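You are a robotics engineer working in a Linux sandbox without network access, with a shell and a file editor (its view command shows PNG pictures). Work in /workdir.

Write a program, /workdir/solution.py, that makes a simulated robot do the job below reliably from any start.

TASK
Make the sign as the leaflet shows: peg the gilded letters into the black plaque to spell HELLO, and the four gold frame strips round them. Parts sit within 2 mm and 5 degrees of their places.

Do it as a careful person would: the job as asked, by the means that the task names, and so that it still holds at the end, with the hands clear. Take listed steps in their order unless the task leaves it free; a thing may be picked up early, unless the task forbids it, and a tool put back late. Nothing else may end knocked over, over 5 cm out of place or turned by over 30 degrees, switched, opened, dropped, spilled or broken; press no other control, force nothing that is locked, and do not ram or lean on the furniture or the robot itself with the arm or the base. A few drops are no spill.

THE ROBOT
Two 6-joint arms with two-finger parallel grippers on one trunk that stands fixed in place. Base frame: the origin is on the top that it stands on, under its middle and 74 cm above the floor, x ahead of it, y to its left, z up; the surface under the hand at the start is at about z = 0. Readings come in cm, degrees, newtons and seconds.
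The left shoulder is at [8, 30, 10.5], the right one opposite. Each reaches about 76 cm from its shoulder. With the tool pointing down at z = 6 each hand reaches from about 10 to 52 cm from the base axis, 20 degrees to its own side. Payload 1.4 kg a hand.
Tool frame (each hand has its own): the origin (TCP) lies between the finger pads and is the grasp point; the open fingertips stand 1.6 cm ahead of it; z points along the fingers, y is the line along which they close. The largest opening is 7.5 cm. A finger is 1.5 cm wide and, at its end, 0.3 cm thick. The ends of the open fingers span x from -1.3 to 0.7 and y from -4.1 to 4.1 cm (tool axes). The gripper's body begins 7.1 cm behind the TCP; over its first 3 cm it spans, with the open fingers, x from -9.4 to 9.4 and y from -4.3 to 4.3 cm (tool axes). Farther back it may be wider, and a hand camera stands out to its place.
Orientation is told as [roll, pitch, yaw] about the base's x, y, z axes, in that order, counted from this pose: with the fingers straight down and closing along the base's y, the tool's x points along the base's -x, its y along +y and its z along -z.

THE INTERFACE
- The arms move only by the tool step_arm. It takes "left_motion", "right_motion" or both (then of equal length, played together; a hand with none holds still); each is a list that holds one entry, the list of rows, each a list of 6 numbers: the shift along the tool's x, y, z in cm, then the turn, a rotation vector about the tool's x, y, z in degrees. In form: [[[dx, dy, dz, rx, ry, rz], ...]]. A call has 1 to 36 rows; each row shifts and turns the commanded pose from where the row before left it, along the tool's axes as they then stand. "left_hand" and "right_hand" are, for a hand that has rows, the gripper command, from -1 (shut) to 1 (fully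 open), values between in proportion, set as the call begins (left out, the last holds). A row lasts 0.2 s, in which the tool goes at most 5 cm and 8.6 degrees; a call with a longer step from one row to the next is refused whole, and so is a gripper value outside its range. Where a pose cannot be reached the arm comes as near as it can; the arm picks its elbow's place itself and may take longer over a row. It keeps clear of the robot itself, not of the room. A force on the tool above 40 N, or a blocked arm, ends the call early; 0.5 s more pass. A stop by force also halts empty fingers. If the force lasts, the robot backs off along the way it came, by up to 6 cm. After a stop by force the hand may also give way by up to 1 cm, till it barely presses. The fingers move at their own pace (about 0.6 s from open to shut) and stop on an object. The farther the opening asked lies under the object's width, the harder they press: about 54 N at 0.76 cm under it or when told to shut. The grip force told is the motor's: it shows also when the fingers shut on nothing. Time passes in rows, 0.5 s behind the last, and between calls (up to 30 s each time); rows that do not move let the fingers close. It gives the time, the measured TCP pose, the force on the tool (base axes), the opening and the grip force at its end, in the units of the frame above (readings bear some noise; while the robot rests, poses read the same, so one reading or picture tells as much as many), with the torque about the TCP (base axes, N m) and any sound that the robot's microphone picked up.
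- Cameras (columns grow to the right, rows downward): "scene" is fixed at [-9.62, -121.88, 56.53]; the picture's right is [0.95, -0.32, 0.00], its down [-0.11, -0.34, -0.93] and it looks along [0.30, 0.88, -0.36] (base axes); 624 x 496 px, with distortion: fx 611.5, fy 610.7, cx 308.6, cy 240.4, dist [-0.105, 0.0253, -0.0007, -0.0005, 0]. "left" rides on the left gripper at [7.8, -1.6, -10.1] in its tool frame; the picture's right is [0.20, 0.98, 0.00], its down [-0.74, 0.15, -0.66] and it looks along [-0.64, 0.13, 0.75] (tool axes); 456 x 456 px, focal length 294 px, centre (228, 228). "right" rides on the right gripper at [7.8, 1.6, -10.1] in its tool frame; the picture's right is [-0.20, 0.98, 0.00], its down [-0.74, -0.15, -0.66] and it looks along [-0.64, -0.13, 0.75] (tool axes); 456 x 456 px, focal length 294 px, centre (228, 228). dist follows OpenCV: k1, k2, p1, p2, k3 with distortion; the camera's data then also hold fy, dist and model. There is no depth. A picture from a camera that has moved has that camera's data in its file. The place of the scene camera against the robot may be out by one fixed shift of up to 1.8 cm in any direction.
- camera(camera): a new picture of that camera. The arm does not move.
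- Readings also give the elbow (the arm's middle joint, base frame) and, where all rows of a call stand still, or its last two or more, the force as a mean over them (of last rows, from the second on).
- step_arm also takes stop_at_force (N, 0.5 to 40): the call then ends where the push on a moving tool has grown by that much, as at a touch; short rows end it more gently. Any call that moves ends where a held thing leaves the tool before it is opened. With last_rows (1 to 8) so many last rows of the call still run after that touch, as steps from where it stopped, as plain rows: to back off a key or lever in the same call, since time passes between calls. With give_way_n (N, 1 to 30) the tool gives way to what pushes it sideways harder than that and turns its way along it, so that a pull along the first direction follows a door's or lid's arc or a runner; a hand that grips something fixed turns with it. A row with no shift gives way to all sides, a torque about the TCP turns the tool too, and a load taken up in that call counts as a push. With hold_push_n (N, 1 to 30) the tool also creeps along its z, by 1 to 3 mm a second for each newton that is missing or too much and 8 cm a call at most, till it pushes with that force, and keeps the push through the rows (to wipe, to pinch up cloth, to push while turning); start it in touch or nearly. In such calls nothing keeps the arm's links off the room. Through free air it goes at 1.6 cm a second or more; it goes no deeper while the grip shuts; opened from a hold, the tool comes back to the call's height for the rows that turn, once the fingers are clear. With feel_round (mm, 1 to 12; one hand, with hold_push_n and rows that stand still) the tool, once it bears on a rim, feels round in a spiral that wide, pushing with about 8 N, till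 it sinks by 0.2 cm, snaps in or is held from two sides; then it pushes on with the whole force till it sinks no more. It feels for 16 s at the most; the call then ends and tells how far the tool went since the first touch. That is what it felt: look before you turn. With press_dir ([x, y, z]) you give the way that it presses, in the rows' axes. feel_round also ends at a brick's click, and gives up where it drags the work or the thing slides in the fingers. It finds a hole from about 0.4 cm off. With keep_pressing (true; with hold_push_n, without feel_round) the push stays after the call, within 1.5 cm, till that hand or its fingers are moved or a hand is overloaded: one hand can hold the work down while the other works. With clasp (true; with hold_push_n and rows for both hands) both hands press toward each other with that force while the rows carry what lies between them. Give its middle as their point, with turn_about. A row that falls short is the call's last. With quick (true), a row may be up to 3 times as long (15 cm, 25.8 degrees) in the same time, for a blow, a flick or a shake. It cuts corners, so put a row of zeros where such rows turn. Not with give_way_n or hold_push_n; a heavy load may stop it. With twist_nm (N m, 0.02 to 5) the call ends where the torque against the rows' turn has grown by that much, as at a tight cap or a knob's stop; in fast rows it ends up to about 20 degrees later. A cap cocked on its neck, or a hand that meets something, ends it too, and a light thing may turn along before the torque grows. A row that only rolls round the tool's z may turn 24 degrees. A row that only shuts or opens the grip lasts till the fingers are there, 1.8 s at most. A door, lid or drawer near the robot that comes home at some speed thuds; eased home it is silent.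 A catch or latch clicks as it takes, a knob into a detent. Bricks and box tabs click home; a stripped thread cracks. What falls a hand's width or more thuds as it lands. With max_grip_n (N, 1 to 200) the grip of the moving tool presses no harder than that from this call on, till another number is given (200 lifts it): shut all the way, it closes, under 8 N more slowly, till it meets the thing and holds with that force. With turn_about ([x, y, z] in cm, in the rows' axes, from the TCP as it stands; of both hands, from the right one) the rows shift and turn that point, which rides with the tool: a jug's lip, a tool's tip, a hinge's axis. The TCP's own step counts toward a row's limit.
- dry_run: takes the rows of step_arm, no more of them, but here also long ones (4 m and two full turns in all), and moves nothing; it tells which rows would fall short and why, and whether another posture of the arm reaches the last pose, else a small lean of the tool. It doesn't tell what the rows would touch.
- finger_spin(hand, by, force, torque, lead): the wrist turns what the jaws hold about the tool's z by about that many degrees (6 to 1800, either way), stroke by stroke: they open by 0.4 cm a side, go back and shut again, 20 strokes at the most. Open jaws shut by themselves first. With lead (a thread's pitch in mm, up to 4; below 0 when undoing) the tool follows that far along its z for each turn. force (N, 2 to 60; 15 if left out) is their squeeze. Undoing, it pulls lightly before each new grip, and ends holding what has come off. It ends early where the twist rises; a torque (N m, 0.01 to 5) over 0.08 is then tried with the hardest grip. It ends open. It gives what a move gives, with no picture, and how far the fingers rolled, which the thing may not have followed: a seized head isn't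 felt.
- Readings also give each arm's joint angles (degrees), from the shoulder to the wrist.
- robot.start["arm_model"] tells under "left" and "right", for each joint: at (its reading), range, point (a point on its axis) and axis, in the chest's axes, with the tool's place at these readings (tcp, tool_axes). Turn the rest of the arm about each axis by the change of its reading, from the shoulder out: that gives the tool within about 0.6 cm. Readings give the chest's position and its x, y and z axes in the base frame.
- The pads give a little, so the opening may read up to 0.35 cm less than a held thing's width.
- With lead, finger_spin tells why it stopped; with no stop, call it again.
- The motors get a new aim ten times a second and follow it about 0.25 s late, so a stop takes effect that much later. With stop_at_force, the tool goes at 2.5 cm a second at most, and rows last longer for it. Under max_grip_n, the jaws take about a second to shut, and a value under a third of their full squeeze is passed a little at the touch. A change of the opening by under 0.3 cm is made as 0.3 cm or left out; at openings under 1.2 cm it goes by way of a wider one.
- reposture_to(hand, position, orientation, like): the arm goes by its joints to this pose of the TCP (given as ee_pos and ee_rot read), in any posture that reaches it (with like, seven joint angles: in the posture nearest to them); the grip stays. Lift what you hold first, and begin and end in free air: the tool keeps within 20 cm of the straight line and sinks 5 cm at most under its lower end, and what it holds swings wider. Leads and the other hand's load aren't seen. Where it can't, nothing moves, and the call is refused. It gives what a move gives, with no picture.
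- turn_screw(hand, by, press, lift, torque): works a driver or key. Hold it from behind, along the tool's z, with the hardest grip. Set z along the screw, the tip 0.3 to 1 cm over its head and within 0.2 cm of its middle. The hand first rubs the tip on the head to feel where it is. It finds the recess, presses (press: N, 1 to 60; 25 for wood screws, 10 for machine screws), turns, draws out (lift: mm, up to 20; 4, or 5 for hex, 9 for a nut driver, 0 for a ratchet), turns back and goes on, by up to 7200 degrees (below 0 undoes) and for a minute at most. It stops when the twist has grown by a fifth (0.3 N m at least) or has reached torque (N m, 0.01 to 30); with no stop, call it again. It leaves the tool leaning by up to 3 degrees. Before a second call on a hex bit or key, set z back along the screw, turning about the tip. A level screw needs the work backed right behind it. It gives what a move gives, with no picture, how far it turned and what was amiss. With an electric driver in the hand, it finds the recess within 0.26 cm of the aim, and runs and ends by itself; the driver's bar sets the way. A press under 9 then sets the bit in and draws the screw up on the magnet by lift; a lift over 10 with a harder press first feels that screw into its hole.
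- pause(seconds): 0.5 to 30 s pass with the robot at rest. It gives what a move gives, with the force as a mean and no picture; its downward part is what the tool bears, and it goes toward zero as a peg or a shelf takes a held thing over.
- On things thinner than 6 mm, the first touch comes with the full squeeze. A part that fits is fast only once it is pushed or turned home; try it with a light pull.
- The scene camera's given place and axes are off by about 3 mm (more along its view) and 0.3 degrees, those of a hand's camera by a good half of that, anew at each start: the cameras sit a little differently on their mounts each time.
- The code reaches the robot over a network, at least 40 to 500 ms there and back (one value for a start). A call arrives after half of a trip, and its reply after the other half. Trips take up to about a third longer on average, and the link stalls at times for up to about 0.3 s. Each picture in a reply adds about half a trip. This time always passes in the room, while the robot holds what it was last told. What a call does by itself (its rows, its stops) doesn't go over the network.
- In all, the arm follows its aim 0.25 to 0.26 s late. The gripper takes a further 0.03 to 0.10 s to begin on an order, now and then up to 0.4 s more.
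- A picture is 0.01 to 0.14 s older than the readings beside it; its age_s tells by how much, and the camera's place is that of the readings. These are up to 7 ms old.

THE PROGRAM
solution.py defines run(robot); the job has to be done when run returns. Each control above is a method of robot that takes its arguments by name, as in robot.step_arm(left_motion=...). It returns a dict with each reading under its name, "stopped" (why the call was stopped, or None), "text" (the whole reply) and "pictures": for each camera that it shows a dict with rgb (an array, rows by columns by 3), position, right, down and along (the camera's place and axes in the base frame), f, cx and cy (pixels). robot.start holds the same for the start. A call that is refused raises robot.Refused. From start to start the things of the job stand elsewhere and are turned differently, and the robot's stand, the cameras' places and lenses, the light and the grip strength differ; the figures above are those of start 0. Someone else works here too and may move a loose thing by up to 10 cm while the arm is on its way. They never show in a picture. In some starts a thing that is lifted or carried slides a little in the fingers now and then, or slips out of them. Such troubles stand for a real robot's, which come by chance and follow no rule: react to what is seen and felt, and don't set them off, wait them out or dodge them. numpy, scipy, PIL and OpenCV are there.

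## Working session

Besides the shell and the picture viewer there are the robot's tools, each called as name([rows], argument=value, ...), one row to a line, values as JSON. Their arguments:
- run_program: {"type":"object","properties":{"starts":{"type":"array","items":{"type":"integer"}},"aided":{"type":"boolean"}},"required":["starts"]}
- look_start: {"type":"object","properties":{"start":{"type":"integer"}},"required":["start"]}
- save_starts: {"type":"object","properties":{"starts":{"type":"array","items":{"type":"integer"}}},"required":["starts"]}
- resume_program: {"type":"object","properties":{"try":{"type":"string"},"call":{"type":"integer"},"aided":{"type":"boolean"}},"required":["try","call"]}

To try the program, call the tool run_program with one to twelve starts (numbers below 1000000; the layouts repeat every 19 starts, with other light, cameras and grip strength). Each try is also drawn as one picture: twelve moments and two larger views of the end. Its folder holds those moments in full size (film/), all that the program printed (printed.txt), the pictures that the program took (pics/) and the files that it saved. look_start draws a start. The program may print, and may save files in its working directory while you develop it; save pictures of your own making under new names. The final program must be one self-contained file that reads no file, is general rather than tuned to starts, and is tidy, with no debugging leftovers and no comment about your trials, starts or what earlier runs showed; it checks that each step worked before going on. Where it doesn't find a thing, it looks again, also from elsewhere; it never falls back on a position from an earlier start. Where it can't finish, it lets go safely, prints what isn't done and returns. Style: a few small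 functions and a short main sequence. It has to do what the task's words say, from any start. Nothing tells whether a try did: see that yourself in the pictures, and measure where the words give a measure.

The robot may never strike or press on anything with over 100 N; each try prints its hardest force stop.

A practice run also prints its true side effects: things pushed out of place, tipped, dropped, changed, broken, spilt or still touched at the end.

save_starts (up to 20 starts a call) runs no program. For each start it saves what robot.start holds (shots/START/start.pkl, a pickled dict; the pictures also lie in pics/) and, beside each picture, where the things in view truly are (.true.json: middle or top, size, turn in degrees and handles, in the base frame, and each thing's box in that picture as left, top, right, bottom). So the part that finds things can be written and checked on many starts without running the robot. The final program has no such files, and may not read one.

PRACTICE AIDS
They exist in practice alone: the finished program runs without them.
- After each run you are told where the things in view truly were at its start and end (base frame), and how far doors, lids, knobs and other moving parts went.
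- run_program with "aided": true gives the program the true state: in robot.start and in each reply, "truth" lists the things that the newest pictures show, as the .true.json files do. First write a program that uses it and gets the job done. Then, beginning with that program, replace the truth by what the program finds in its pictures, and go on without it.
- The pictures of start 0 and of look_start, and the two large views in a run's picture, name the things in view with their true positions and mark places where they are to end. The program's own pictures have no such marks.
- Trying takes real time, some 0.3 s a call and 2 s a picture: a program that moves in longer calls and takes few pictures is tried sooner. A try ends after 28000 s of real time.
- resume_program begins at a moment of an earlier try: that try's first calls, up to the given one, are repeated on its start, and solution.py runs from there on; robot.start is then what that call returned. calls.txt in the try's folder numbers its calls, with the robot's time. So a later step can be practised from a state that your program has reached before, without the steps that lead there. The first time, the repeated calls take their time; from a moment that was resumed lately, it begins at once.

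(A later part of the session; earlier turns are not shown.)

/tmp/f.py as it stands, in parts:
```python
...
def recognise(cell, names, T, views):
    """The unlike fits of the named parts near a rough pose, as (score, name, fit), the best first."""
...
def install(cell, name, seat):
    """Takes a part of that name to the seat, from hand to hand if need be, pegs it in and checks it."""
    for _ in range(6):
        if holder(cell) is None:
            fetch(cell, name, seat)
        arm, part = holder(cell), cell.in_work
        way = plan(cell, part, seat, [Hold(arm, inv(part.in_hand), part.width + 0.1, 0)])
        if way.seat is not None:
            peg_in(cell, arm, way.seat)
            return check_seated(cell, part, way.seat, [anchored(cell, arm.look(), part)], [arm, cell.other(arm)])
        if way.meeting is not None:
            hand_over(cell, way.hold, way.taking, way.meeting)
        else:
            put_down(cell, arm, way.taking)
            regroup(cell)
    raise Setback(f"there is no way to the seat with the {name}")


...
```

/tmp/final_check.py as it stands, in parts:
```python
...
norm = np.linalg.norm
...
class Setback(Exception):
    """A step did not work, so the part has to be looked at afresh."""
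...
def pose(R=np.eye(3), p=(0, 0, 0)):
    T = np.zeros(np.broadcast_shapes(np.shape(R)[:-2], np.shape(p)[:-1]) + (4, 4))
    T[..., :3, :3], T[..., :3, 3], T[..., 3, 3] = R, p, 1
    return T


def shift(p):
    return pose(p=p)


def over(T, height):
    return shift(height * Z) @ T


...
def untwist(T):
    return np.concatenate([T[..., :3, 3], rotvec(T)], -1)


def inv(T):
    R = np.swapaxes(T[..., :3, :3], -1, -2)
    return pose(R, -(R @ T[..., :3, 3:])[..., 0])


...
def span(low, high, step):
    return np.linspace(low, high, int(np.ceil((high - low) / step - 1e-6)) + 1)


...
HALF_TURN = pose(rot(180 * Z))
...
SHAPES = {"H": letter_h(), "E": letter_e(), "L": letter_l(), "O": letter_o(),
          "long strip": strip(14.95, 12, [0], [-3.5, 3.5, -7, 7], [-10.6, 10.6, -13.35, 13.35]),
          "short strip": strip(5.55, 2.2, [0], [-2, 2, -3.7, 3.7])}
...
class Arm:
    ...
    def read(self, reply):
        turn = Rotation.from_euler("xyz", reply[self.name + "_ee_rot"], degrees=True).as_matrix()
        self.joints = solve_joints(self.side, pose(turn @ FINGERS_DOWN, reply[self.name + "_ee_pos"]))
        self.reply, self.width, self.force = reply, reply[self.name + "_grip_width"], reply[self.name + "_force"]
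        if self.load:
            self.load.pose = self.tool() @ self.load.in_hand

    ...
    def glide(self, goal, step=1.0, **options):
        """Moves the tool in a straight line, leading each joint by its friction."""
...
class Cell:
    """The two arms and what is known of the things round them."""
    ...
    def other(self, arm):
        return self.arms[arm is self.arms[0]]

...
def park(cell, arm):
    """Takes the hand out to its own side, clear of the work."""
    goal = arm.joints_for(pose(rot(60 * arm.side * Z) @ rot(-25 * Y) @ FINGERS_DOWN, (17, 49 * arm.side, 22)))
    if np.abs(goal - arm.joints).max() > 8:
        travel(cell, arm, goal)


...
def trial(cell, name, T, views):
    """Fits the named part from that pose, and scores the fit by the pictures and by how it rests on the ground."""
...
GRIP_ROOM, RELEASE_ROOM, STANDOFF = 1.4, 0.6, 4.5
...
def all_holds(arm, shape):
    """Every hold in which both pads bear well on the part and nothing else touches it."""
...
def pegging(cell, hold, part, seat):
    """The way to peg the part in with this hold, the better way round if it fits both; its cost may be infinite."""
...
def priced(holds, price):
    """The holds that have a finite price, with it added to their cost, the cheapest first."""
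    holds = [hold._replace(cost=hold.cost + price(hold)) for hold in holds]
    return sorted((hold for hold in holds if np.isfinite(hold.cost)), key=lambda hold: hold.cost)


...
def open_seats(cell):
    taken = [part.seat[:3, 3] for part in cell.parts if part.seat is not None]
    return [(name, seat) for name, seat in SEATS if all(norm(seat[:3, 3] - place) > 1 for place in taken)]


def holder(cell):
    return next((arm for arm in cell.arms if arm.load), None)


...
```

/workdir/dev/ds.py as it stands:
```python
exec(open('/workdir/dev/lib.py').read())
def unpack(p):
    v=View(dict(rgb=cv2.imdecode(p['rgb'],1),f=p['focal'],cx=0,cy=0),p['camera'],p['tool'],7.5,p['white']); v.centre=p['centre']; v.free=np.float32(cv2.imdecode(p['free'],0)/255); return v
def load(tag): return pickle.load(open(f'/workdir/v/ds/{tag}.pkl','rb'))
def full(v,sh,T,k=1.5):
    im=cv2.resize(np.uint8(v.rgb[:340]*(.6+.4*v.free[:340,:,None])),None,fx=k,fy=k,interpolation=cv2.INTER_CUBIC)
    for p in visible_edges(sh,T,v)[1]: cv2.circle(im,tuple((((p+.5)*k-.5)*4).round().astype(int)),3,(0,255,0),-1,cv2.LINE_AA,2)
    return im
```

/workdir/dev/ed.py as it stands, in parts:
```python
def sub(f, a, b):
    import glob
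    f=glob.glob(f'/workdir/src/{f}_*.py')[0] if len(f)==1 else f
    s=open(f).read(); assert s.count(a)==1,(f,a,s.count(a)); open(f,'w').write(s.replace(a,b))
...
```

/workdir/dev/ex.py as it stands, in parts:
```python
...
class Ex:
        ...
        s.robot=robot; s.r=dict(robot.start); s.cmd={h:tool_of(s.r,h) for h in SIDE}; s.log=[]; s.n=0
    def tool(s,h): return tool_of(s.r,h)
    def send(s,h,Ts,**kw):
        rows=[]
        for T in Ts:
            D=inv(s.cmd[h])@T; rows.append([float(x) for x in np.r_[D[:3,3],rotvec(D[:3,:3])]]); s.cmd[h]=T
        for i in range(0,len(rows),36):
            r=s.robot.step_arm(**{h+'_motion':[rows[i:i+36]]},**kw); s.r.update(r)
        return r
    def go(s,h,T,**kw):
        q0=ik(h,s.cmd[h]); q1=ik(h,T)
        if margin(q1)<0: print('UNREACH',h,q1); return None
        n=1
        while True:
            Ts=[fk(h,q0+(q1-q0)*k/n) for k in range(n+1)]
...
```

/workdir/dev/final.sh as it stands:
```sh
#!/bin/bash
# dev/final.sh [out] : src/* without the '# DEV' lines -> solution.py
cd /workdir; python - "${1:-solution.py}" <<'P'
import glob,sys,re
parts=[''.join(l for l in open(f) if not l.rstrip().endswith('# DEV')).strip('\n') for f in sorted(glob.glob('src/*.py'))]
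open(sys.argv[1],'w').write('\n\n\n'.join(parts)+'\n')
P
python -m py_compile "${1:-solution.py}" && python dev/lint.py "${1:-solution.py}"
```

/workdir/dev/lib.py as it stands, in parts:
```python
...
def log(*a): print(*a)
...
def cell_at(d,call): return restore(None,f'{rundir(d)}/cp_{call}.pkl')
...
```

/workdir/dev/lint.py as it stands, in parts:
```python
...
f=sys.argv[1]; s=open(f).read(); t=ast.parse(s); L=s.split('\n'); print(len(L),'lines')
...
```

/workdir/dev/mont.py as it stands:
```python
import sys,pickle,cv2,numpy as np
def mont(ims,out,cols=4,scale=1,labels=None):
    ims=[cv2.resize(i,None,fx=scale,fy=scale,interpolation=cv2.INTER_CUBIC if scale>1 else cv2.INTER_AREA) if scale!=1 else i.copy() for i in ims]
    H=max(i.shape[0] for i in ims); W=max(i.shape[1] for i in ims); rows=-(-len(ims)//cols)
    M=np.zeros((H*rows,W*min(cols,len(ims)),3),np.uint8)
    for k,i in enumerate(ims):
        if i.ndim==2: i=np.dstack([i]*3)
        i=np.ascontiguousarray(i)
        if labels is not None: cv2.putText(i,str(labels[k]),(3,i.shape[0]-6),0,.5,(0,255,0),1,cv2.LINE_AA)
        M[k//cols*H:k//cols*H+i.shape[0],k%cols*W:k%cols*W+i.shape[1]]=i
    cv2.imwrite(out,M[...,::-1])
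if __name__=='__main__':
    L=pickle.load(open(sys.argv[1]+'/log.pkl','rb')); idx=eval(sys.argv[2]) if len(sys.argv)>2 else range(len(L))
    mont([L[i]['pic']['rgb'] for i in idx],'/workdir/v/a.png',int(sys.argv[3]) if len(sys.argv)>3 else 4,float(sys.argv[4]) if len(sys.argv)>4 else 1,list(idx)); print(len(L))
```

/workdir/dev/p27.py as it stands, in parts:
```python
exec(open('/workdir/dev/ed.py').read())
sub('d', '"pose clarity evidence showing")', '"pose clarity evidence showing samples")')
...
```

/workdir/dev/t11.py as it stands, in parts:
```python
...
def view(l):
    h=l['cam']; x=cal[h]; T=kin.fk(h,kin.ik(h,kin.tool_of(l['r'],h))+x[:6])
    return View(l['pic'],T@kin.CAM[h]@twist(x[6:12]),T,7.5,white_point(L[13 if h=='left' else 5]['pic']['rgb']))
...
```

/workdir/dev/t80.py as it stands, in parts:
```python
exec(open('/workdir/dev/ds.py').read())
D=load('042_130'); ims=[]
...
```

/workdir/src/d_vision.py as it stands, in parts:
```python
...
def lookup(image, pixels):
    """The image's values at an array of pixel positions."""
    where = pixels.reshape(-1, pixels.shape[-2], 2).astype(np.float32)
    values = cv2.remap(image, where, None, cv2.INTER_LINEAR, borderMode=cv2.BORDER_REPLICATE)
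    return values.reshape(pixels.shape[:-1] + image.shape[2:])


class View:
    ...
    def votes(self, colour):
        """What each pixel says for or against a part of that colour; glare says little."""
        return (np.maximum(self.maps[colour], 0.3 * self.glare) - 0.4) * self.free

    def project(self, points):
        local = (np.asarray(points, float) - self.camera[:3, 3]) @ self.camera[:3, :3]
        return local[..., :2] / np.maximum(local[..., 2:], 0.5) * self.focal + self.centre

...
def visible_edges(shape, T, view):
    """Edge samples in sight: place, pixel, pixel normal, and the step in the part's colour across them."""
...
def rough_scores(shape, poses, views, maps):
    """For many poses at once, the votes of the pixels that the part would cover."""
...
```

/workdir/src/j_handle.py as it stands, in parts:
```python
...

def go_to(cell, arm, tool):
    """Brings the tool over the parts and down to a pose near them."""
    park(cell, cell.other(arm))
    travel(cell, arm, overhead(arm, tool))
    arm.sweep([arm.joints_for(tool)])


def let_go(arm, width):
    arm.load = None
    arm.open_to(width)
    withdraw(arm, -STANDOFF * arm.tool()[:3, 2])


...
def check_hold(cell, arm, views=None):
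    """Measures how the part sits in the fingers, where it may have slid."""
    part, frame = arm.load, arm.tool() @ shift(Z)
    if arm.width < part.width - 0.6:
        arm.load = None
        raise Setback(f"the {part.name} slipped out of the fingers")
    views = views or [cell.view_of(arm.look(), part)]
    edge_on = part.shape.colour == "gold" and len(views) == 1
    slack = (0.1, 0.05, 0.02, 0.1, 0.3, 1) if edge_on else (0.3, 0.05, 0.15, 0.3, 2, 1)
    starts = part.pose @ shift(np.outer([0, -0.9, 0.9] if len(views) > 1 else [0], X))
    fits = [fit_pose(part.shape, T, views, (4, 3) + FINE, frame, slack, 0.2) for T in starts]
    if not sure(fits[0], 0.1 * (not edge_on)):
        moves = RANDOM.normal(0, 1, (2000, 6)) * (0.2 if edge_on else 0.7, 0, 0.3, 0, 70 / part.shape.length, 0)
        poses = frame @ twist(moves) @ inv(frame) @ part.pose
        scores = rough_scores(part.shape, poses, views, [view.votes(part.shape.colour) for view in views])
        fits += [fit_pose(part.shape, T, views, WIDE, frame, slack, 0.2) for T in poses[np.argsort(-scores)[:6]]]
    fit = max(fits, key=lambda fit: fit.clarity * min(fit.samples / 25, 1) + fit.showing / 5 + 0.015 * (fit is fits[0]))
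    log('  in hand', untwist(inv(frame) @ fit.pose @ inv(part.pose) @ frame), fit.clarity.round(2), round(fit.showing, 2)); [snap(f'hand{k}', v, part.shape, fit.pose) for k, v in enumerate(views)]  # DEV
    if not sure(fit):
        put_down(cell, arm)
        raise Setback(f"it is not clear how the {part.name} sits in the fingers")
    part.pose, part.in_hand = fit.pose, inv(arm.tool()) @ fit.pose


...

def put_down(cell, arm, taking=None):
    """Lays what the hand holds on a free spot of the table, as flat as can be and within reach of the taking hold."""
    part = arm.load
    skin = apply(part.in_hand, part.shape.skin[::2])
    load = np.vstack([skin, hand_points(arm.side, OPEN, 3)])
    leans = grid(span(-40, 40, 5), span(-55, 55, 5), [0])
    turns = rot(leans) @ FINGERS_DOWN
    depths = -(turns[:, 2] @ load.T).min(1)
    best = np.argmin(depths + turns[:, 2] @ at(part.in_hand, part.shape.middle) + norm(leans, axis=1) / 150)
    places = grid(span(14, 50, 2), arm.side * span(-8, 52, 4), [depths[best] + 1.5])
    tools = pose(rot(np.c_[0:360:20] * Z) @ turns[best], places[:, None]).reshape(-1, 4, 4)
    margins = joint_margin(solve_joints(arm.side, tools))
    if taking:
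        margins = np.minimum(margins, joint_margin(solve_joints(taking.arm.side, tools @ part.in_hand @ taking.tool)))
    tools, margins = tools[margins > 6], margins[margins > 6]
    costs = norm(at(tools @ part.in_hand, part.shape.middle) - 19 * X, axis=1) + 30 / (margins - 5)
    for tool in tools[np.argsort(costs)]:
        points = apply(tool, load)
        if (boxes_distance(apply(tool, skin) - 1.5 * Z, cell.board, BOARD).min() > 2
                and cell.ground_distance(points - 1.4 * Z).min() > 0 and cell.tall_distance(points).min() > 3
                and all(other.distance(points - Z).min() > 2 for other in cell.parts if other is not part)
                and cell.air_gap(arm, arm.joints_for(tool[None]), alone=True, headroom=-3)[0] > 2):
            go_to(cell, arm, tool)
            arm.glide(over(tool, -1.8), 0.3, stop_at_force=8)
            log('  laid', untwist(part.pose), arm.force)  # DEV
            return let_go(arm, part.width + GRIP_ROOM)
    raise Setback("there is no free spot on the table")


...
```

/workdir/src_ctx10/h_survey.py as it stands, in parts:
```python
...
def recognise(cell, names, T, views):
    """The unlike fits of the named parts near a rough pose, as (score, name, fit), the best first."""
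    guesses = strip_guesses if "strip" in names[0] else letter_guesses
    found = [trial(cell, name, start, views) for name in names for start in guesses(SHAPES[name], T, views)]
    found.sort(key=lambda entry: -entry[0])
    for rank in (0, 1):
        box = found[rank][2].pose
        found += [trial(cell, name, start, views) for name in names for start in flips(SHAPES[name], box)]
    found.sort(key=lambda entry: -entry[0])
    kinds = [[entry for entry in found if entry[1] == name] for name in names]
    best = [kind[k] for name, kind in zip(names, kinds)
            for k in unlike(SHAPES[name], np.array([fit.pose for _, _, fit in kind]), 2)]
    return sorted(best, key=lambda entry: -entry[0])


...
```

View /workdir/v/a.png

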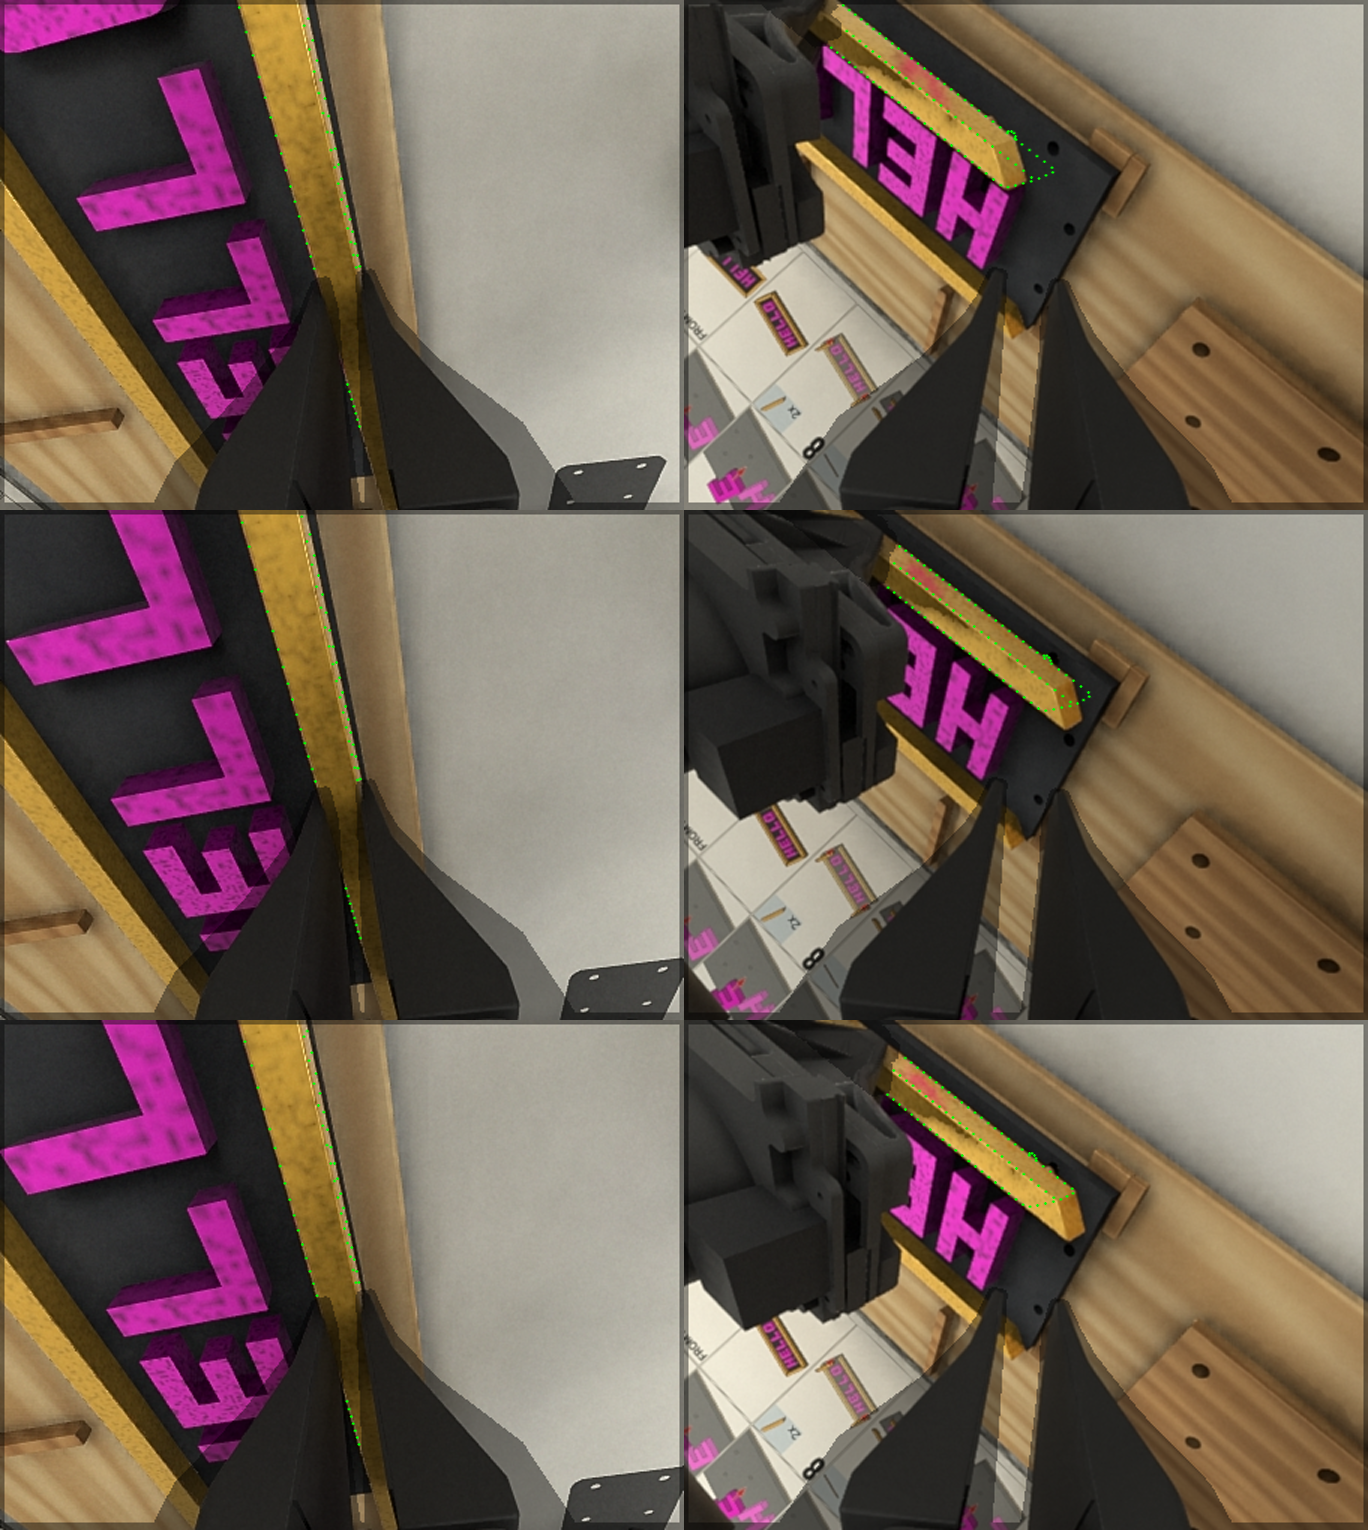

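```bash
cd /workdir && export OMP_NUM_THREADS=1 OPENBLAS_NUM_THREADS=1; cat > dev/t81.py <<'P'
exec(open('/workdir/dev/ds.py').read())
D=load('042_130'); ims=[]
def edge_profile(shape,T,view,shifts):
    place,_,normal,_=visible_edges(shape,T,view)
    if len(place)==0: return 0*shifts[:,0]
    pixels=view.project(place+shifts[:,None])
    steps=norm(lookup(view.image,pixels+normal)-lookup(view.image,pixels-normal),axis=2)
    return ((np.tanh(steps/30)-.3)*lookup(view.free,pixels)).sum(1)
for r in D:
    if r['kind']=='rec' and r['call'] in (387,391,399,509):
        views=[unpack(p) for p in r['views']]; sh=SHAPES[r['name']]; T=r['result']
        c=Cell.__new__(Cell); c.board,c.plaque=r['board'],r['plaque']
        print(r['call'],'lead',untwist(r['pose']),'result',untwist(T))
        S=span(-3,3,.25); print(S)
        print('edges',sum(edge_profile(sh,T,v,np.outer(S,T[:3,0])) for v in views).round())
        print('votes',rough_scores(sh,T@shift(np.outer(S,X)),views,[v.votes('gold') for v in views]).round())
        for turn in (pose(),HALF_TURN):
          for s in span(-3,3,0.75):
            t=time.time(); sc,_,f=trial(c,r['name'],T@shift(s*X)@turn,views)
            print('  ',round(s,1),untwist(f.pose),round(sc,1),round(f.clarity,3),round(f.showing,2),f.samples,round(time.time()-t,2))
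P
python dev/t81.py; cat v/ds/log1.txt
```

```text
387 lead [ 19.2 -42.4   2.    0.    0.   20. ] result [ 17.22 -43.38   0.8    0.8    0.06  19.87]
[-3.   -2.75 -2.5  -2.25 -2.   -1.75 -1.5  -1.25 -1.   -0.75 -0.5  -0.25  0.    0.25  0.5   0.75  1.    1.25  1.5   1.75  2.    2.25  2.5   2.75  3.  ]
edges [269. 278. 280. 292. 294. 298. 301. 306. 307. 308. 314. 317. 313. 307. 298. 298. 289. 283. 281. 273. 270. 267. 258. 257. 252.]
votes [35. 36. 36. 38. 38. 38. 39. 38. 39. 39. 38. 37. 37. 36. 36. 35. 34. 34. 33. 32. 32. 30. 31. 29. 29.]
   -3.0 [ 15.04 -44.16   0.81   0.8    0.06  19.84] 77.8 0.672 0.71 562 0.07
   -2.2 [ 15.12 -44.14   0.82   0.7    0.05  19.85] 78.0 0.674 0.71 559 0.07
   -1.5 [ 15.73 -43.91   0.83   0.87   0.08  19.85] 79.2 0.668 0.72 562 0.07
   -0.8 [ 16.66 -43.58   0.81   0.83   0.07  19.86] 79.8 0.667 0.73 562 0.07
   0.0 [ 17.21 -43.38   0.8    0.76   0.06  19.87] 79.1 0.669 0.72 563 0.07
   0.8 [ 17.22 -43.38   0.8    0.8    0.06  19.87] 79.1 0.669 0.72 563 0.08
   1.5 [ 18.24 -43.01   0.8    0.87   0.1   19.85] 73.5 0.647 0.7 557 0.07
   2.2 [ 19.12 -42.69   0.81   0.79   0.1   19.85] 68.1 0.631 0.67 550 0.08
   3.0 [ 19.87 -42.42   0.81   0.86   0.11  19.84] 64.5 0.615 0.65 551 0.07
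   -3.0 [  14.46  -44.37    0.81   -0.08    1.04 -160.15] 74.1 0.644 0.7 566 0.07
   -2.2 [  15.62  -43.96    0.8    -0.09    1.06 -160.15] 81.5 0.677 0.73 562 0.07
   -1.5 [  16.14  -43.77    0.81   -0.06    1.02 -160.14] 85.2 0.727 0.74 561 0.07
   -0.8 [  16.14  -43.77    0.81   -0.06    1.01 -160.14] 85.2 0.727 0.74 561 0.07
   0.0 [  16.73  -43.54    0.82   -0.13    1.2  -160.16] 81.1 0.676 0.73 562 0.07
   0.8 [  17.72  -43.19    0.82   -0.11    1.17 -160.15] 75.2 0.654 0.7 562 0.08
   1.5 [  18.52  -42.91    0.81   -0.14    1.11 -160.17] 71.3 0.639 0.68 560 0.07
   2.2 [  19.1   -42.7     0.8    -0.17    1.21 -160.17] 68.0 0.628 0.67 557 0.07
   3.0 [  19.64  -42.51    0.81   -0.13    1.15 -160.16] 64.9 0.614 0.65 560 0.07
391 lead [ 19.2 -42.4   2.    0.    0.   20. ] result [  16.88  -43.5     0.65   -0.23    1.66 -160.12]
[-3.   -2.75 -2.5  -2.25 -2.   -1.75 -1.5  -1.25 -1.   -0.75 -0.5  -0.25  0.    0.25  0.5   0.75  1.    1.25  1.5   1.75  2.    2.25  2.5   2.75  3.  ]
edges [346. 352. 354. 364. 373. 375. 378. 387. 395. 403. 405. 412. 426. 423. 428. 445. 441. 434. 412. 412. 407. 391. 395. 384. 376.]
votes [36. 36. 36. 38. 37. 38. 39. 39. 41. 40. 41. 42. 41. 43. 43. 42. 44. 43. 42. 42. 41. 40. 39. 38. 38.]
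   -3.0 [  19.38  -42.6     0.68   -0.33    1.97 -160.16] 84.1 0.62 0.61 907 0.11
   -2.2 [  18.94  -42.76    0.68   -0.3     1.96 -160.15] 87.7 0.63 0.62 912 0.11
   -1.5 [  18.1   -43.06    0.66   -0.29    1.91 -160.13] 94.6 0.644 0.64 919 0.11
   -0.8 [  17.7   -43.2     0.66   -0.28    1.9  -160.12] 98.4 0.649 0.65 925 0.11
   0.0 [  16.4   -43.68    0.65   -0.23    1.69 -160.12] 108.5 0.673 0.68 936 0.12
   0.8 [  16.07  -43.79    0.75   -0.1     1.47 -160.12] 110.3 0.7 0.67 935 0.11
   1.5 [  16.02  -43.8     0.75   -0.14    1.56 -160.13] 110.4 0.694 0.68 936 0.11
   2.2 [  15.11  -44.14    0.65   -0.21    1.71 -160.1 ] 105.4 0.661 0.66 948 0.12
   3.0 [  14.2   -44.46    0.65   -0.2     1.74 -160.09] 98.1 0.635 0.64 952 0.12
   -3.0 [ 19.6  -42.52   0.65   1.41   0.24  19.84] 83.6 0.627 0.6 898 0.11
   -2.2 [ 18.58 -42.89   0.65   1.34   0.21  19.87] 92.5 0.645 0.63 907 0.11
   -1.5 [ 18.11 -43.06   0.64   1.33   0.19  19.88] 95.7 0.648 0.64 918 0.11
   -0.8 [ 17.19 -43.38   0.67   1.28   0.22  19.86] 103.1 0.667 0.66 930 0.11
   0.0 [ 17.   -43.46   0.69   1.16   0.13  19.87] 104.5 0.668 0.66 932 0.12
   0.8 [ 16.38 -43.68   0.67   1.23   0.15  19.88] 106.4 0.668 0.67 937 0.11
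   1.5 [ 15.42 -44.03   0.66   1.18   0.13  19.87] 104.7 0.657 0.66 950 0.11
   2.2 [ 15.04 -44.16   0.69   1.17   0.12  19.87] 103.1 0.653 0.66 951 0.11
   3.0 [ 14.2  -44.46   0.7    1.2    0.12  19.87] 95.2 0.632 0.64 959 0.11
399 lead [ 19.2 -42.4   2.    0.    0.   20. ] result [ 18.21 -43.04   0.63   1.03   0.4   19.68]
[-3.   -2.75 -2.5  -2.25 -2.   -1.75 -1.5  -1.25 -1.   -0.75 -0.5  -0.25  0.    0.25  0.5   0.75  1.    1.25  1.5   1.75  2.    2.25  2.5   2.75  3.  ]
edges [682. 679. 686. 692. 706. 709. 705. 716. 707. 697. 695. 690. 688. 673. 659. 656. 648. 638. 620. 612. 613. 599. 584. 578. 572.]
votes [67. 70. 71. 70. 71. 71. 68. 68. 67. 65. 65. 62. 62. 61. 58. 58. 56. 55. 55. 52. 51. 49. 47. 47. 44.]
   -3.0 [ 15.19 -44.08   0.71   0.76   0.37  19.64] 165.5 0.65 0.65 1516 0.19
   -2.2 [ 16.18 -43.76   0.66   0.72   0.27  19.71] 170.0 0.653 0.66 1513 0.18
   -1.5 [ 16.9  -43.5    0.68   0.79   0.28  19.71] 167.9 0.652 0.66 1516 0.18
   -0.8 [ 17.15 -43.39   0.69   0.78   0.44  19.61] 165.5 0.649 0.65 1517 0.18
   0.0 [ 18.02 -43.11   0.63   0.94   0.33  19.7 ] 156.3 0.636 0.64 1513 0.18
   0.8 [ 18.65 -42.88   0.63   1.09   0.48  19.64] 148.6 0.627 0.62 1507 0.18
   1.5 [ 19.62 -42.55   0.61   1.07   0.43  19.66] 138.4 0.61 0.6 1507 0.18
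   2.2 [ 20.11 -42.36   0.64   1.08   0.45  19.65] 132.2 0.601 0.59 1506 0.18
   3.0 [ 20.79 -42.13   0.59   1.16   0.5   19.63] 125.4 0.588 0.58 1507 0.18
   -3.0 [  16.06  -43.76    0.79   -0.31    0.84 -160.31] 177.6 0.695 0.67 1505 0.18
   -2.2 [  16.06  -43.76    0.79   -0.33    0.85 -160.32] 177.6 0.694 0.67 1505 0.18
   -1.5 [  16.06  -43.76    0.78   -0.33    0.85 -160.32] 177.6 0.694 0.67 1505 0.18
   -0.8 [  17.36  -43.33    0.66   -0.63    1.27 -160.38] 162.9 0.643 0.65 1512 0.18
   0.0 [  17.99  -43.11    0.63   -0.53    1.32 -160.34] 155.5 0.634 0.64 1508 0.18
   0.8 [  18.72  -42.86    0.63   -0.51    1.41 -160.32] 148.1 0.622 0.62 1508 0.18
   1.5 [  19.41  -42.62    0.61   -0.62    1.55 -160.35] 140.3 0.611 0.61 1501 0.19
   2.2 [  20.04  -42.39    0.64   -0.61    1.5  -160.35] 132.0 0.597 0.59 1502 0.18
   3.0 [  20.63  -42.19    0.59   -0.59    1.51 -160.35] 126.4 0.584 0.58 1510 0.18
509 lead [ 16.4 -43.6   2.    0.    0.   20. ] result [ 16.14 -43.75   0.76   0.36  -0.14  20.26]
[-3.   -2.75 -2.5  -2.25 -2.   -1.75 -1.5  -1.25 -1.   -0.75 -0.5  -0.25  0.    0.25  0.5   0.75  1.    1.25  1.5   1.75  2.    2.25  2.5   2.75  3.  ]
edges [247. 247. 254. 260. 263. 270. 274. 281. 287. 293. 300. 311. 327. 307. 302. 294. 288. 281. 276. 271. 267. 261. 257. 251. 245.]
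votes [36. 37. 37. 38. 39. 39. 40. 40. 41. 42. 42. 42. 42. 42. 41. 42. 41. 39. 40. 38. 38. 38. 36. 36. 36.]
   -3.0 [ 13.56 -44.7    0.78   0.24  -0.2   20.23] 78.9 0.624 0.7 553 0.07
   -2.2 [ 14.25 -44.44   0.78   0.24  -0.18  20.24] 82.8 0.635 0.72 553 0.07
   -1.5 [ 15.09 -44.13   0.78   0.33  -0.17  20.24] 87.8 0.652 0.74 553 0.07
   -0.8 [ 16.14 -43.75   0.76   0.36  -0.14  20.26] 95.6 0.711 0.76 553 0.07
   0.0 [ 16.14 -43.75   0.76   0.36  -0.14  20.26] 95.6 0.711 0.76 553 0.08
   0.8 [ 16.14 -43.75   0.76   0.36  -0.14  20.26] 95.6 0.711 0.76 553 0.07
   1.5 [ 17.04 -43.41   0.79   0.29  -0.15  20.27] 89.6 0.654 0.75 552 0.07
   2.2 [ 18.01 -43.06   0.8    0.29  -0.14  20.28] 84.1 0.63 0.72 553 0.07
   3.0 [ 18.74 -42.78   0.8    0.28  -0.13  20.29] 80.5 0.623 0.7 546 0.07
   -3.0 [  13.53  -44.71    0.77    0.28    0.4  -159.77] 78.5 0.619 0.7 555 0.07
   -2.2 [  14.25  -44.44    0.78    0.27    0.4  -159.76] 82.8 0.632 0.72 556 0.08
   -1.5 [  15.11  -44.12    0.79    0.25    0.46 -159.75] 87.5 0.653 0.74 553 0.07
   -0.8 [  15.37  -44.03    0.79    0.25    0.45 -159.76] 88.4 0.649 0.74 556 0.07
   0.0 [  16.09  -43.76    0.79    0.21    0.54 -159.74] 90.1 0.655 0.75 555 0.07
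   0.8 [  16.83  -43.49    0.79    0.23    0.32 -159.73] 89.1 0.649 0.75 554 0.07
   1.5 [  17.2   -43.35    0.79    0.19    0.34 -159.73] 88.0 0.655 0.74 553 0.07
   2.2 [  17.69  -43.18    0.79    0.19    0.38 -159.73] 85.5 0.641 0.73 555 0.07
   3.0 [  18.49  -42.88    0.79    0.19    0.33 -159.72] 81.2 0.633 0.71 545 0.07
```

```bash
cd /workdir && cat src/i*.py; cat v/ds/log1.txt; grep -h SETBACK runs/0{21,22,23,26,28,36}_*/log.txt | sed 's/.*SETBACK//' | cut -c1-70 | sed -E 's/\b(H|E|L|O)\b/letter/' | sort | uniq -c | sort -rn
```

```text
# ---------------------------------------------------------------------------------------- planning

# A way for an arm to hold a part: the tool's pose in the part's frame, the width pinched, and a cost.
Hold = collections.namedtuple("Hold", "arm tool width cost")
# What to do with a hold: peg the part into a seat, or pass it to the taking hold, at a meeting or else by the table.
Way = collections.namedtuple("Way", "cost hold seat taking meeting", defaults=[None] * 4)
PAD = grid([-0.4, 0, 0.4], [0], np.arange(-0.4, 1.5, 0.2))
GRIP_ROOM, RELEASE_ROOM, STANDOFF = 1.4, 0.6, 4.5
HANDOVER_COST, RELAY_COST = 12, 18
MEETINGS = pose(orientations(15), grid([22, 32], [-9, 0, 9], [15, 22, 30])[:, None]).reshape(-1, 4, 4)


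@functools.cache
def all_holds(arm, shape):
    """Every hold in which both pads bear well on the part and nothing else touches it."""
    holds = []
    for (k, (x, y, axis, width)), way, turn, depth in itertools.product(
            enumerate(shape.pinches), (1, -1), range(0, 360, 15), (0.15, 0.42, 1.0)):
        along = rot(turn * axis) @ (X if axis[2] else -Z)
        tool = pose(np.transpose([np.cross(way * axis, along), way * axis, along]),
                    (x, y, THICK / 2) + (depth - 1.5) * along)
        bearing = min((shape.distance(apply(tool, PAD + side * (width / 2 - 0.1) * Y)) < 0).sum() for side in (1, -1))
        skin = apply(inv(tool), shape.skin)
        if bearing >= 11 and body_distance(skin, arm.side).min() > 1 and finger_distance(skin, width + 0.3).min() > 0.1:
            cost = 30 / min(bearing, 20) + (k >= shape.firm) + 0.1 * k + 6 * max(abs(x) - 7, 0)
            holds.append(Hold(arm, tool, width, cost))
    return holds


def reach_cost(cell, hold, T, part, room, overrun):
    """The cost of having the hand at a part with this pose, among the things on the table; it may be infinite.

    On the way in and out the joints may overrun their limits by so much, which is made good by leaning.
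    """
    arm, tool = hold.arm, T @ hold.tool
    lean = angle(tool[:3, 2], -Z)
    if lean > 60:
        return np.inf
    tools = np.array([tool, tool @ shift(-STANDOFF * Z), over(tool, LIFT)])
    q = solve_joints(arm.side, inv(twist(arm.errors[:6])) @ tools) - arm.errors[6:12]
    margin = (joint_margin(q) + (0, overrun + 3, overrun)).min()
    spare = cell.finger_room(arm, tool, hold.width + room, part) if margin > 0 else -np.inf
    gap = cell.air_gap(arm, within_limits(q, 2), True, -3, hold.width + room).min() if spare > -0.15 else -np.inf
    if gap < -0.5:
        return np.inf
    tight = 0.15 / max(spare, 0.1) + 60 * max(0.1 - spare, 0) + 8 * max(1.2 - gap, 0)
    return (lean / 25) ** 2 + 15 / (margin + 0.5) + tight + cell.whim()


def pegging(cell, hold, part, seat):
    """The way to peg the part in with this hold, the better way round if it fits both; its cost may be infinite."""
    tool, gold = hold.tool, part.shape.colour == "gold"
    askew = norm((tool[:3, 3] + tool[:3, 2] - part.shape.pegs.mean(0))[:2])
    if angle(tool[:3, 2], -Z) > 40 or abs(tool[2, 1]) > 0.3 or askew > 2.8:
        return Way(np.inf)
    stretch = max(norm((cell.plaque @ seat)[:2, 3] - (6, 30 * hold.arm.side)) - 43, 0)
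    cost = hold.cost + askew + 20 * max(askew - 2.1, 0) + stretch / 2 + gold * (5 * max(2 - tool[2, 3], 0) + stretch)
    return cheapest(Way(cost + reach_cost(cell, hold, cell.plaque @ T, part, RELEASE_ROOM, 0), hold, T)
                    for T in seat @ np.array(part.shape.twins))


def relay(cell, hold, wanted):
    """The way by the table, to be picked up in a wanted hold; a last resort unless the part comes to lie upright."""
    if wanted and angle(hold.tool[:3, 2], -Z) < 40:
        return Way(hold.cost + RELAY_COST + wanted[0].cost + cell.whim(), hold, None, wanted[0])
    return Way(hold.cost + 80, hold)


def cheapest(ways):
    return min(ways, key=lambda way: way.cost, default=Way(np.inf))


def priced(holds, price):
    """The holds that have a finite price, with it added to their cost, the cheapest first."""
    holds = [hold._replace(cost=hold.cost + price(hold)) for hold in holds]
    return sorted((hold for hold in holds if np.isfinite(hold.cost)), key=lambda hold: hold.cost)


def hands_gap(first, second):
    """The clearance between two hands on one part, with their fingers shut or open."""
    if angle(first.tool[:3, 2], second.tool[:3, 2]) < 55:
        return 0
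    gaps = []
    for a, b in ((first, second), (second, first)):
        points = np.vstack([hand_points(b.arm.side, b.width + room) for room in (0, GRIP_ROOM)])
        points = apply(inv(a.tool) @ b.tool, points)
        gaps += [body_distance(points, a.arm.side).min() / 4]
        gaps += [finger_distance(points, a.width + room).min() for room in (0, GRIP_ROOM)]
    return min(gaps)


@functools.cache
def meeting_tools(arm):
    """The tool poses in which the arm can offer a part, and its joint margins there."""
    margins = joint_margin(solve_joints(arm.side, MEETINGS) - arm.errors[6:12])
    return MEETINGS[margins > 8], margins[margins > 8]


def meeting(cell, part, giving, taking):
    """The cost and the part's pose for passing it from one hold to another; the cost may be infinite."""
    tools, margins = meeting_tools(giving.arm)
    poses = tools @ inv(giving.tool)
    for hold, back in ((taking, 0), (taking, STANDOFF), (giving, STANDOFF)):
        q = solve_joints(hold.arm.side, poses @ hold.tool @ shift(-back * Z)) - hold.arm.errors[6:12]
        margins = np.minimum(margins, joint_margin(q))
        poses, margins = poses[margins > 8], margins[margins > 8]
    costs = 30 / margins + poses[:, 2, 3] / 10 + cell.whim(len(poses)) / 4
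    for k in np.argsort(costs)[:12]:
        pair = copy.copy(cell)
        pair.arms = [copy.copy(arm) for arm in cell.arms]
        for arm, hold in zip(pair.arms, (giving, taking)[::giving.arm.side]):
            arm.load, arm.width = None, hold.width + GRIP_ROOM
            arm.joints = arm.joints_for(poses[k] @ hold.tool @ shift(-STANDOFF * Z))
        skin = apply(poses[k], part.shape.skin)
        if (min(cell.tall_distance(skin).min(), skin[:, 2].min() - HEADROOM) > 2
                and all(pair.air_gap(arm, arm.joints[None])[0] > 2 for arm in pair.arms)):
            return costs[k], poses[k]
    return np.inf, None


def handovers(cell, part, holds, wanted):
    """Ways to pass the part from one of the holds to a wanted one."""
    pairs = sorted(((a, b) for a in holds for b in wanted if a.arm is not b.arm), key=lambda p: p[0].cost + p[1].cost)
    roomy = ((a, b, gap) for a, b in pairs[:4000] if (gap := hands_gap(a, b)) > 0.4)
    for giving, taking, gap in itertools.islice(roomy, 40):
        cost, T = meeting(cell, part, giving, taking)
        if T is not None:
            yield Way(giving.cost + taking.cost + cost + 1 / gap + HANDOVER_COST - 4, giving, None, taking, T)


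def plan(cell, part, seat, holds):
    """The best way on from one of these holds, which come with the cheapest first."""
    def onward(hold):
        partners = (goal for goal in wanted if goal.arm is not hold.arm and hands_gap(hold, goal) > 0.5)
        return next((goal.cost + HANDOVER_COST for goal in partners), np.inf)

    best = cheapest(pegging(cell, hold, part, seat) for hold in holds)
    if holds and best.cost > holds[0].cost + 5 + HANDOVER_COST:
        every = [hold for arm in cell.arms for hold in all_holds(arm, part.shape)]
        wanted = priced(every, lambda hold: pegging(cell, hold, part, seat).cost - hold.cost)
        best = cheapest([best, *handovers(cell, part, holds, wanted), *(relay(cell, hold, wanted) for hold in holds)])
        if best.cost > holds[0].cost + 10 + 2 * HANDOVER_COST:
            best = cheapest([best, *handovers(cell, part, holds, priced(every, onward))])
    return best


def plan_pick(cell, part, seat):
    every = [hold for arm in cell.arms for hold in all_holds(arm, part.shape)]
    return plan(cell, part, seat, priced(every, lambda hold: reach_cost(cell, hold, part.pose, part, GRIP_ROOM, 10)))


def pushes(cell, part, way):
    """Holds with the shut fingertips just behind a part that is to go that way, the cheapest first."""
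    line = at(part.pose, part.shape.middle) - np.c_[17:0:-0.1] * way
    spots = line[np.argmax(part.distance(line) < 0.8)] - 0.2 * Z + np.c_[[0, -0.55, 0.55]] * np.cross(way, Z)
    turns = TURNS[(TURNS[:, 2, 2] < -0.85) & (np.abs(TURNS[:, :, 1] @ way) > 0.95)]
    tools = inv(part.pose) @ pose(turns, spots[:, None]) @ shift(-FINGERTIP[2] * Z)
    holds = [Hold(arm, tool, 0, 0.1 * k) for arm in cell.arms for k, row in enumerate(tools) for tool in row]
    return priced(holds, lambda hold: reach_cost(cell, hold, part.pose, part, 0, 0))


def plan_push(cell, part, seat):
    """The hold and the shift over the ground after which a hemmed-in part is best to pick up, or Nones."""
    start, options = part.pose, [(np.inf, None, None)]
    for way in rot(np.c_[0:360:45] * Z) @ unit(start[:3, 0] * (1, 1, 0)):
        slides = np.c_[0.5:6.1:0.5] * way
        points = apply(shift(slides + 0.3 * Z) @ start, part.shape.skin)
        gaps = [cell.ground_distance(points)] + [other.distance(points) for other in cell.parts if other is not part]
        free = slides[np.minimum.accumulate(np.min(gaps, (0, 2))) > -0.1]
        holds = pushes(cell, part, way)
        if holds and len(free) > 2:
            part.pose = shift(free[-2]) @ start
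            options.append((min(plan_pick(cell, part, seat).cost, 200) + holds[0].cost, holds[0], free[-2]))
            part.pose = start
    log('pushes', [(round(c, 1), s) for c, _, s in options])  # DEV
    return min(options, key=lambda option: option[0])[1:]
      5  the plaque is not where it was 
      5  the letter is not where it was 
      5  no long strip is in sight and in reach 
      5  it is not clear how the short strip sits in the fingers 
      4  the letter slipped out of the fingers 
      4  no letter is in sight and in reach
      3  the long strip is not where it was 
      3  the letter is not where it was
      3  the fingers met something
      2  the short strip is not where it was 
      2  the fingers met something 
      2  it is not clear how the long strip sits in the fingers 
      2  it is not clear how the letter sits in the fingers
      1  the short strip is not home 
      1  the pegs of the letter do not find their holes 
      1  the long strip slipped out of the fingers
      1  the letter slipped out of the fingers
      1  the letter is not home 
      1  the letter is not home
      1  the fingers missed the short strip 
      1  stopped in row 9 (left hand): the held thing left the tool; the comma
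      1  stopped in row 6 (right hand): the force on the tool passed its limit
      1  stopped in row 19 (right hand): the held thing left the tool; the com
      1  no short strip is in sight and in reach
      1  it is not clear how the long strip sits in the fingers
      1  it is not clear how the letter sits in the fingers 
```

```bash
cd /workdir && cat dev/ed.py && cat > dev/p28.py <<'P'
exec(open('/workdir/dev/ed.py').read())
sub('h','''    found.sort(key=lambda entry: -entry[0])
    for rank in (0, 1):
''','''    if "strip" in names[0]:
        _, name, fit = max(found, key=lambda entry: entry[0])
        found += [trial(cell, name, start, views) for start in fit.pose @ shift(np.outer(span(-4, 4, 0.8), X))]
    found.sort(key=lambda entry: -entry[0])
    for rank in (0, 1):
''')
sub('j','''    park(cell, cell.other(arm))
    raise Setback(f"the pegs of the''','''    put_down(cell, arm)
    raise Setback(f"the pegs of the''')
P
python dev/p28.py && grep -n "def span" -A3 src/a*.py; cat v/ds/log1.txt
```

```text
def sub(f, a, b):
    import glob
    f=glob.glob(f'/workdir/src/{f}_*.py')[0] if len(f)==1 else f
    s=open(f).read(); assert s.count(a)==1,(f,a,s.count(a)); open(f,'w').write(s.replace(a,b))
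def cut(f, a, b, new):
    import glob
    f=glob.glob(f'/workdir/src/{f}_*.py')[0]
    s=open(f).read(); i=s.index(a); j=s.index(b,i+1) if b else len(s); open(f,'w').write(s[:i]+new+s[j:])
88:def span(low, high, step):
89-    return np.linspace(low, high, int(np.ceil((high - low) / step - 1e-6)) + 1)
90-
91-
```

```bash
cd /workdir && export OMP_NUM_THREADS=1 OPENBLAS_NUM_THREADS=1; cat > dev/p29.py <<'P'
exec(open('/workdir/dev/ed.py').read())
sub('j','''def put_down(cell, arm, taking=None):
    """Lays what the hand holds on a free spot of the table, as flat as can be and within reach of the taking hold."""
''','''def free_spot(cell, arm, taking):
    """The tool's pose for laying its load on the table, as flat as can be and in reach of the taking hold, or None."""
''')
sub('j','''            go_to(cell, arm, tool)
            arm.glide(over(tool, -1.8), 0.3, stop_at_force=8)
            log('  laid', untwist(part.pose), arm.force)  # DEV
            return let_go(arm, part.width + GRIP_ROOM)
''','''            return tool


def put_down(cell, arm, takers=()):
    """Lays what the hand holds on a free spot of the table, if possible in reach of one of the taking holds."""
    for taking in (*takers, None):
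        tool = free_spot(cell, arm, taking)
        if tool is not None:
            go_to(cell, arm, tool)
            arm.glide(over(tool, -1.8), 0.3, stop_at_force=8)
            log('  laid', untwist(arm.load.pose), arm.force, taking and [k for k, t in enumerate(takers) if t is taking])  # DEV
            return let_go(arm, arm.load.width + GRIP_ROOM)
''')
P
python dev/p29.py; cat > dev/t82.py <<'P'
exec(open('/workdir/dev/lib.py').read())
for tag,cp in (('042_130',481),('042_130',368)):
    c=cell_at(tag,cp); arm=holder(c); part=arm.load; name,seat=open_seats(c)[0]
    every = [hold for a in c.arms for hold in all_holds(a, part.shape)]
    wanted = priced(every, lambda hold: pegging(c, hold, part, seat).cost - hold.cost)
    print(len(wanted),arm.name,untwist(inv(part.in_hand)))
    for h in wanted[:20]:
        t=time.time(); s=free_spot(c,arm,h); print(h.arm.name,round(h.cost,1),untwist(h.tool),None if s is None else untwist(s@part.in_hand),round(time.time()-t,2))
P
python dev/t82.py; cat v/ds/log1.txt
```

```text
16 right [ -0.    -0.02   2.05 179.99  -0.02   0.16]
right 3.5 [  0.     0.     2.05   0.   180.     0.  ] [ 15.99 -43.98   2.32  -0.01   0.1   20.01] 0.16
right 3.5 [ -0.35   0.     2.     0.   165.     0.  ] [ 15.99 -43.98   2.32  -0.01   0.1   20.01] 0.13
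left 3.5 [  0.     0.     2.05 180.    -0.     0.  ] None 0.05
left 3.5 [  0.35   0.     2.   178.46   0.   -23.49] None 0.06
right 4.3 [  0.     0.     1.78   0.   180.     0.  ] [ 15.99 -43.98   2.32  -0.01   0.1   20.01] 0.16
left 4.4 [  0.     0.     1.78 180.    -0.     0.  ] None 0.05
right 4.9 [ -0.28   0.     1.74   0.   165.     0.  ] [ 15.99 -43.98   2.32  -0.01   0.1   20.01] 0.13
left 4.9 [  0.28   0.     1.74 178.46   0.   -23.49] None 0.06
left 5.2 [  0.67   0.     1.87 173.87   0.   -46.59] None 0.07
right 7.6 [   0.35    0.      2.     -0.   -165.     -0.  ] [  20.01  -44.02    2.32    0.14    0.01 -159.99] 0.17
right 8.1 [   0.28    0.      1.74   -0.   -165.     -0.  ] [  20.01  -44.02    2.32    0.14    0.01 -159.99] 0.17
left 10.6 [  0.54   0.     1.64 173.87   0.   -46.59] None 0.07
right 12.9 [ -0.68   0.     1.87   0.   150.     0.  ] [ 15.99 -43.98   2.32  -0.01   0.1   20.01] 0.1
left 13.8 [ -0.28   0.     1.74 178.46  -0.    23.49] None 0.04
left 20.1 [ -0.35   0.     2.   178.46  -0.    23.49] None 0.04
right 20.2 [ -0.54   0.     1.64   0.   150.     0.  ] [ 15.99 -43.98   2.32  -0.01   0.1   20.01] 0.1
16 right [  0.12  -0.01   1.19 178.47  -0.08 -23.39]
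right 3.5 [  0.     0.     2.05   0.   180.     0.  ] [  16.12  -43.97    2.31    0.09   -0.   -159.95] 0.13
right 3.5 [ -0.35   0.     2.     0.   165.     0.  ] [ 13.88 -44.03   2.31   0.     0.07  20.05] 0.11
left 3.5 [  0.     0.     2.05 180.    -0.     0.  ] None 0.05
left 3.5 [  0.35   0.     2.   178.46   0.   -23.49] None 0.06
right 4.3 [  0.     0.     1.78   0.   180.     0.  ] [  16.12  -43.97    2.31    0.09   -0.   -159.95] 0.13
left 4.4 [  0.     0.     1.78 180.    -0.     0.  ] None 0.05
right 4.9 [ -0.28   0.     1.74   0.   165.     0.  ] [ 13.88 -44.03   2.31   0.     0.07  20.05] 0.11
left 4.9 [  0.28   0.     1.74 178.46   0.   -23.49] None 0.06
left 5.2 [  0.67   0.     1.87 173.87   0.   -46.59] None 0.07
right 5.2 [ -0.68   0.     1.87   0.   150.     0.  ] [ 13.88 -44.03   2.31   0.     0.07  20.05] 0.07
right 7.6 [   0.35    0.      2.     -0.   -165.     -0.  ] [  20.12  -43.97    2.31    0.09   -0.   -159.95] 0.15
right 8.6 [   0.28    0.      1.74   -0.   -165.     -0.  ] [  20.12  -43.97    2.31    0.09   -0.   -159.95] 0.15
left 10.6 [  0.54   0.     1.64 173.87   0.   -46.59] None 0.07
right 10.6 [ -0.54   0.     1.64   0.   150.     0.  ] [ 13.88 -44.03   2.31   0.     0.07  20.05] 0.07
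left 13.8 [ -0.28   0.     1.74 178.46  -0.    23.49] None 0.04
left 20.1 [ -0.35   0.     2.   178.46  -0.    23.49] None 0.04
036_111 end 585 586 41 99
```

```bash
cd /workdir && export OMP_NUM_THREADS=1 OPENBLAS_NUM_THREADS=1; cat > dev/p30.py <<'P'
exec(open('/workdir/dev/ed.py').read())
sub('i','''# What to do with a hold: peg the part into a seat, or pass it to the taking hold, at a meeting or else by the table.
Way = collections.namedtuple("Way", "cost hold seat taking meeting", defaults=[None] * 4)
''','''# What to do with a hold: peg the part into a seat, pass it to the taking hold at a meeting, or lay it down for takers.
Way = collections.namedtuple("Way", "cost hold seat taking meeting takers", defaults=[None] * 4 + [()])
''')
sub('i','''hold, None, wanted[0])''','''hold, takers=wanted[:10])''')
sub('k','''put_down(cell, arm, way.taking)''','''put_down(cell, arm, way.takers)''')
P
python dev/p30.py; dev/final.sh /tmp/f.py; cat > dev/t83.py <<'P'
exec(open('/workdir/dev/ds.py').read())
for tag in sys.argv[1:]:
    n=0; low=9
    for r in load(tag):
        if r['kind']!='rec': continue
        views=[unpack(p) for p in r['views']]; c=Cell.__new__(Cell); c.board,c.plaque=r['board'],r['plaque']
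        (s,_,f),*o=recognise(c,[r['name']],r['pose'],views); n+=1
        d=untwist(inv(r['result'])@f.pose); lead=(s-o[0][0])/len(views); low=min(low,lead)
        if norm(d[:3])>.3 or norm(d[3:])>8 or lead<.7: print(tag,r['call'],r['name'],round(r['score'],1),'->',round(s,1),'lead',round(lead,1),d.round(1),round(f.clarity,2),round(f.showing,2),len(views),flush=True)
    print(tag,n,'min lead',round(low,1),flush=True)
P
python dev/t83.py 042_130 036_100 036_111;  cat v/ds/log1.txt
```

```text
1940 lines
unused globals ['run']
unused attrs set()
042_130 387 long strip 79.0 -> 85.2 lead 1.2 [ -1.2   0.    0.    0.    0.1 180. ] 0.73 0.74 4
042_130 391 long strip 105.0 -> 110.3 lead 0.6 [ 0.9 -0.   0.1  0.1  0.1  0. ] 0.7 0.67 6
042_130 399 long strip 154.6 -> 177.7 lead 0.7 [  -2.3    0.     0.2    0.2   -0.7 -180. ] 0.69 0.67 10
042_130 9 min lead 0.6
036_100 5 min lead 1.2
036_111 151 long strip 91.9 -> 99.8 lead 1.3 [  0.1   0.1   1.3 -81.2   0.4  -0.1] 0.8 0.87 4
036_111 157 long strip 103.4 -> 141.1 lead 1.5 [  0.    0.3   1.4 -81.2  -0.4   0. ] 0.77 0.83 6
036_111 7 min lead 0.7
036_111 end 585 586 41 99
```

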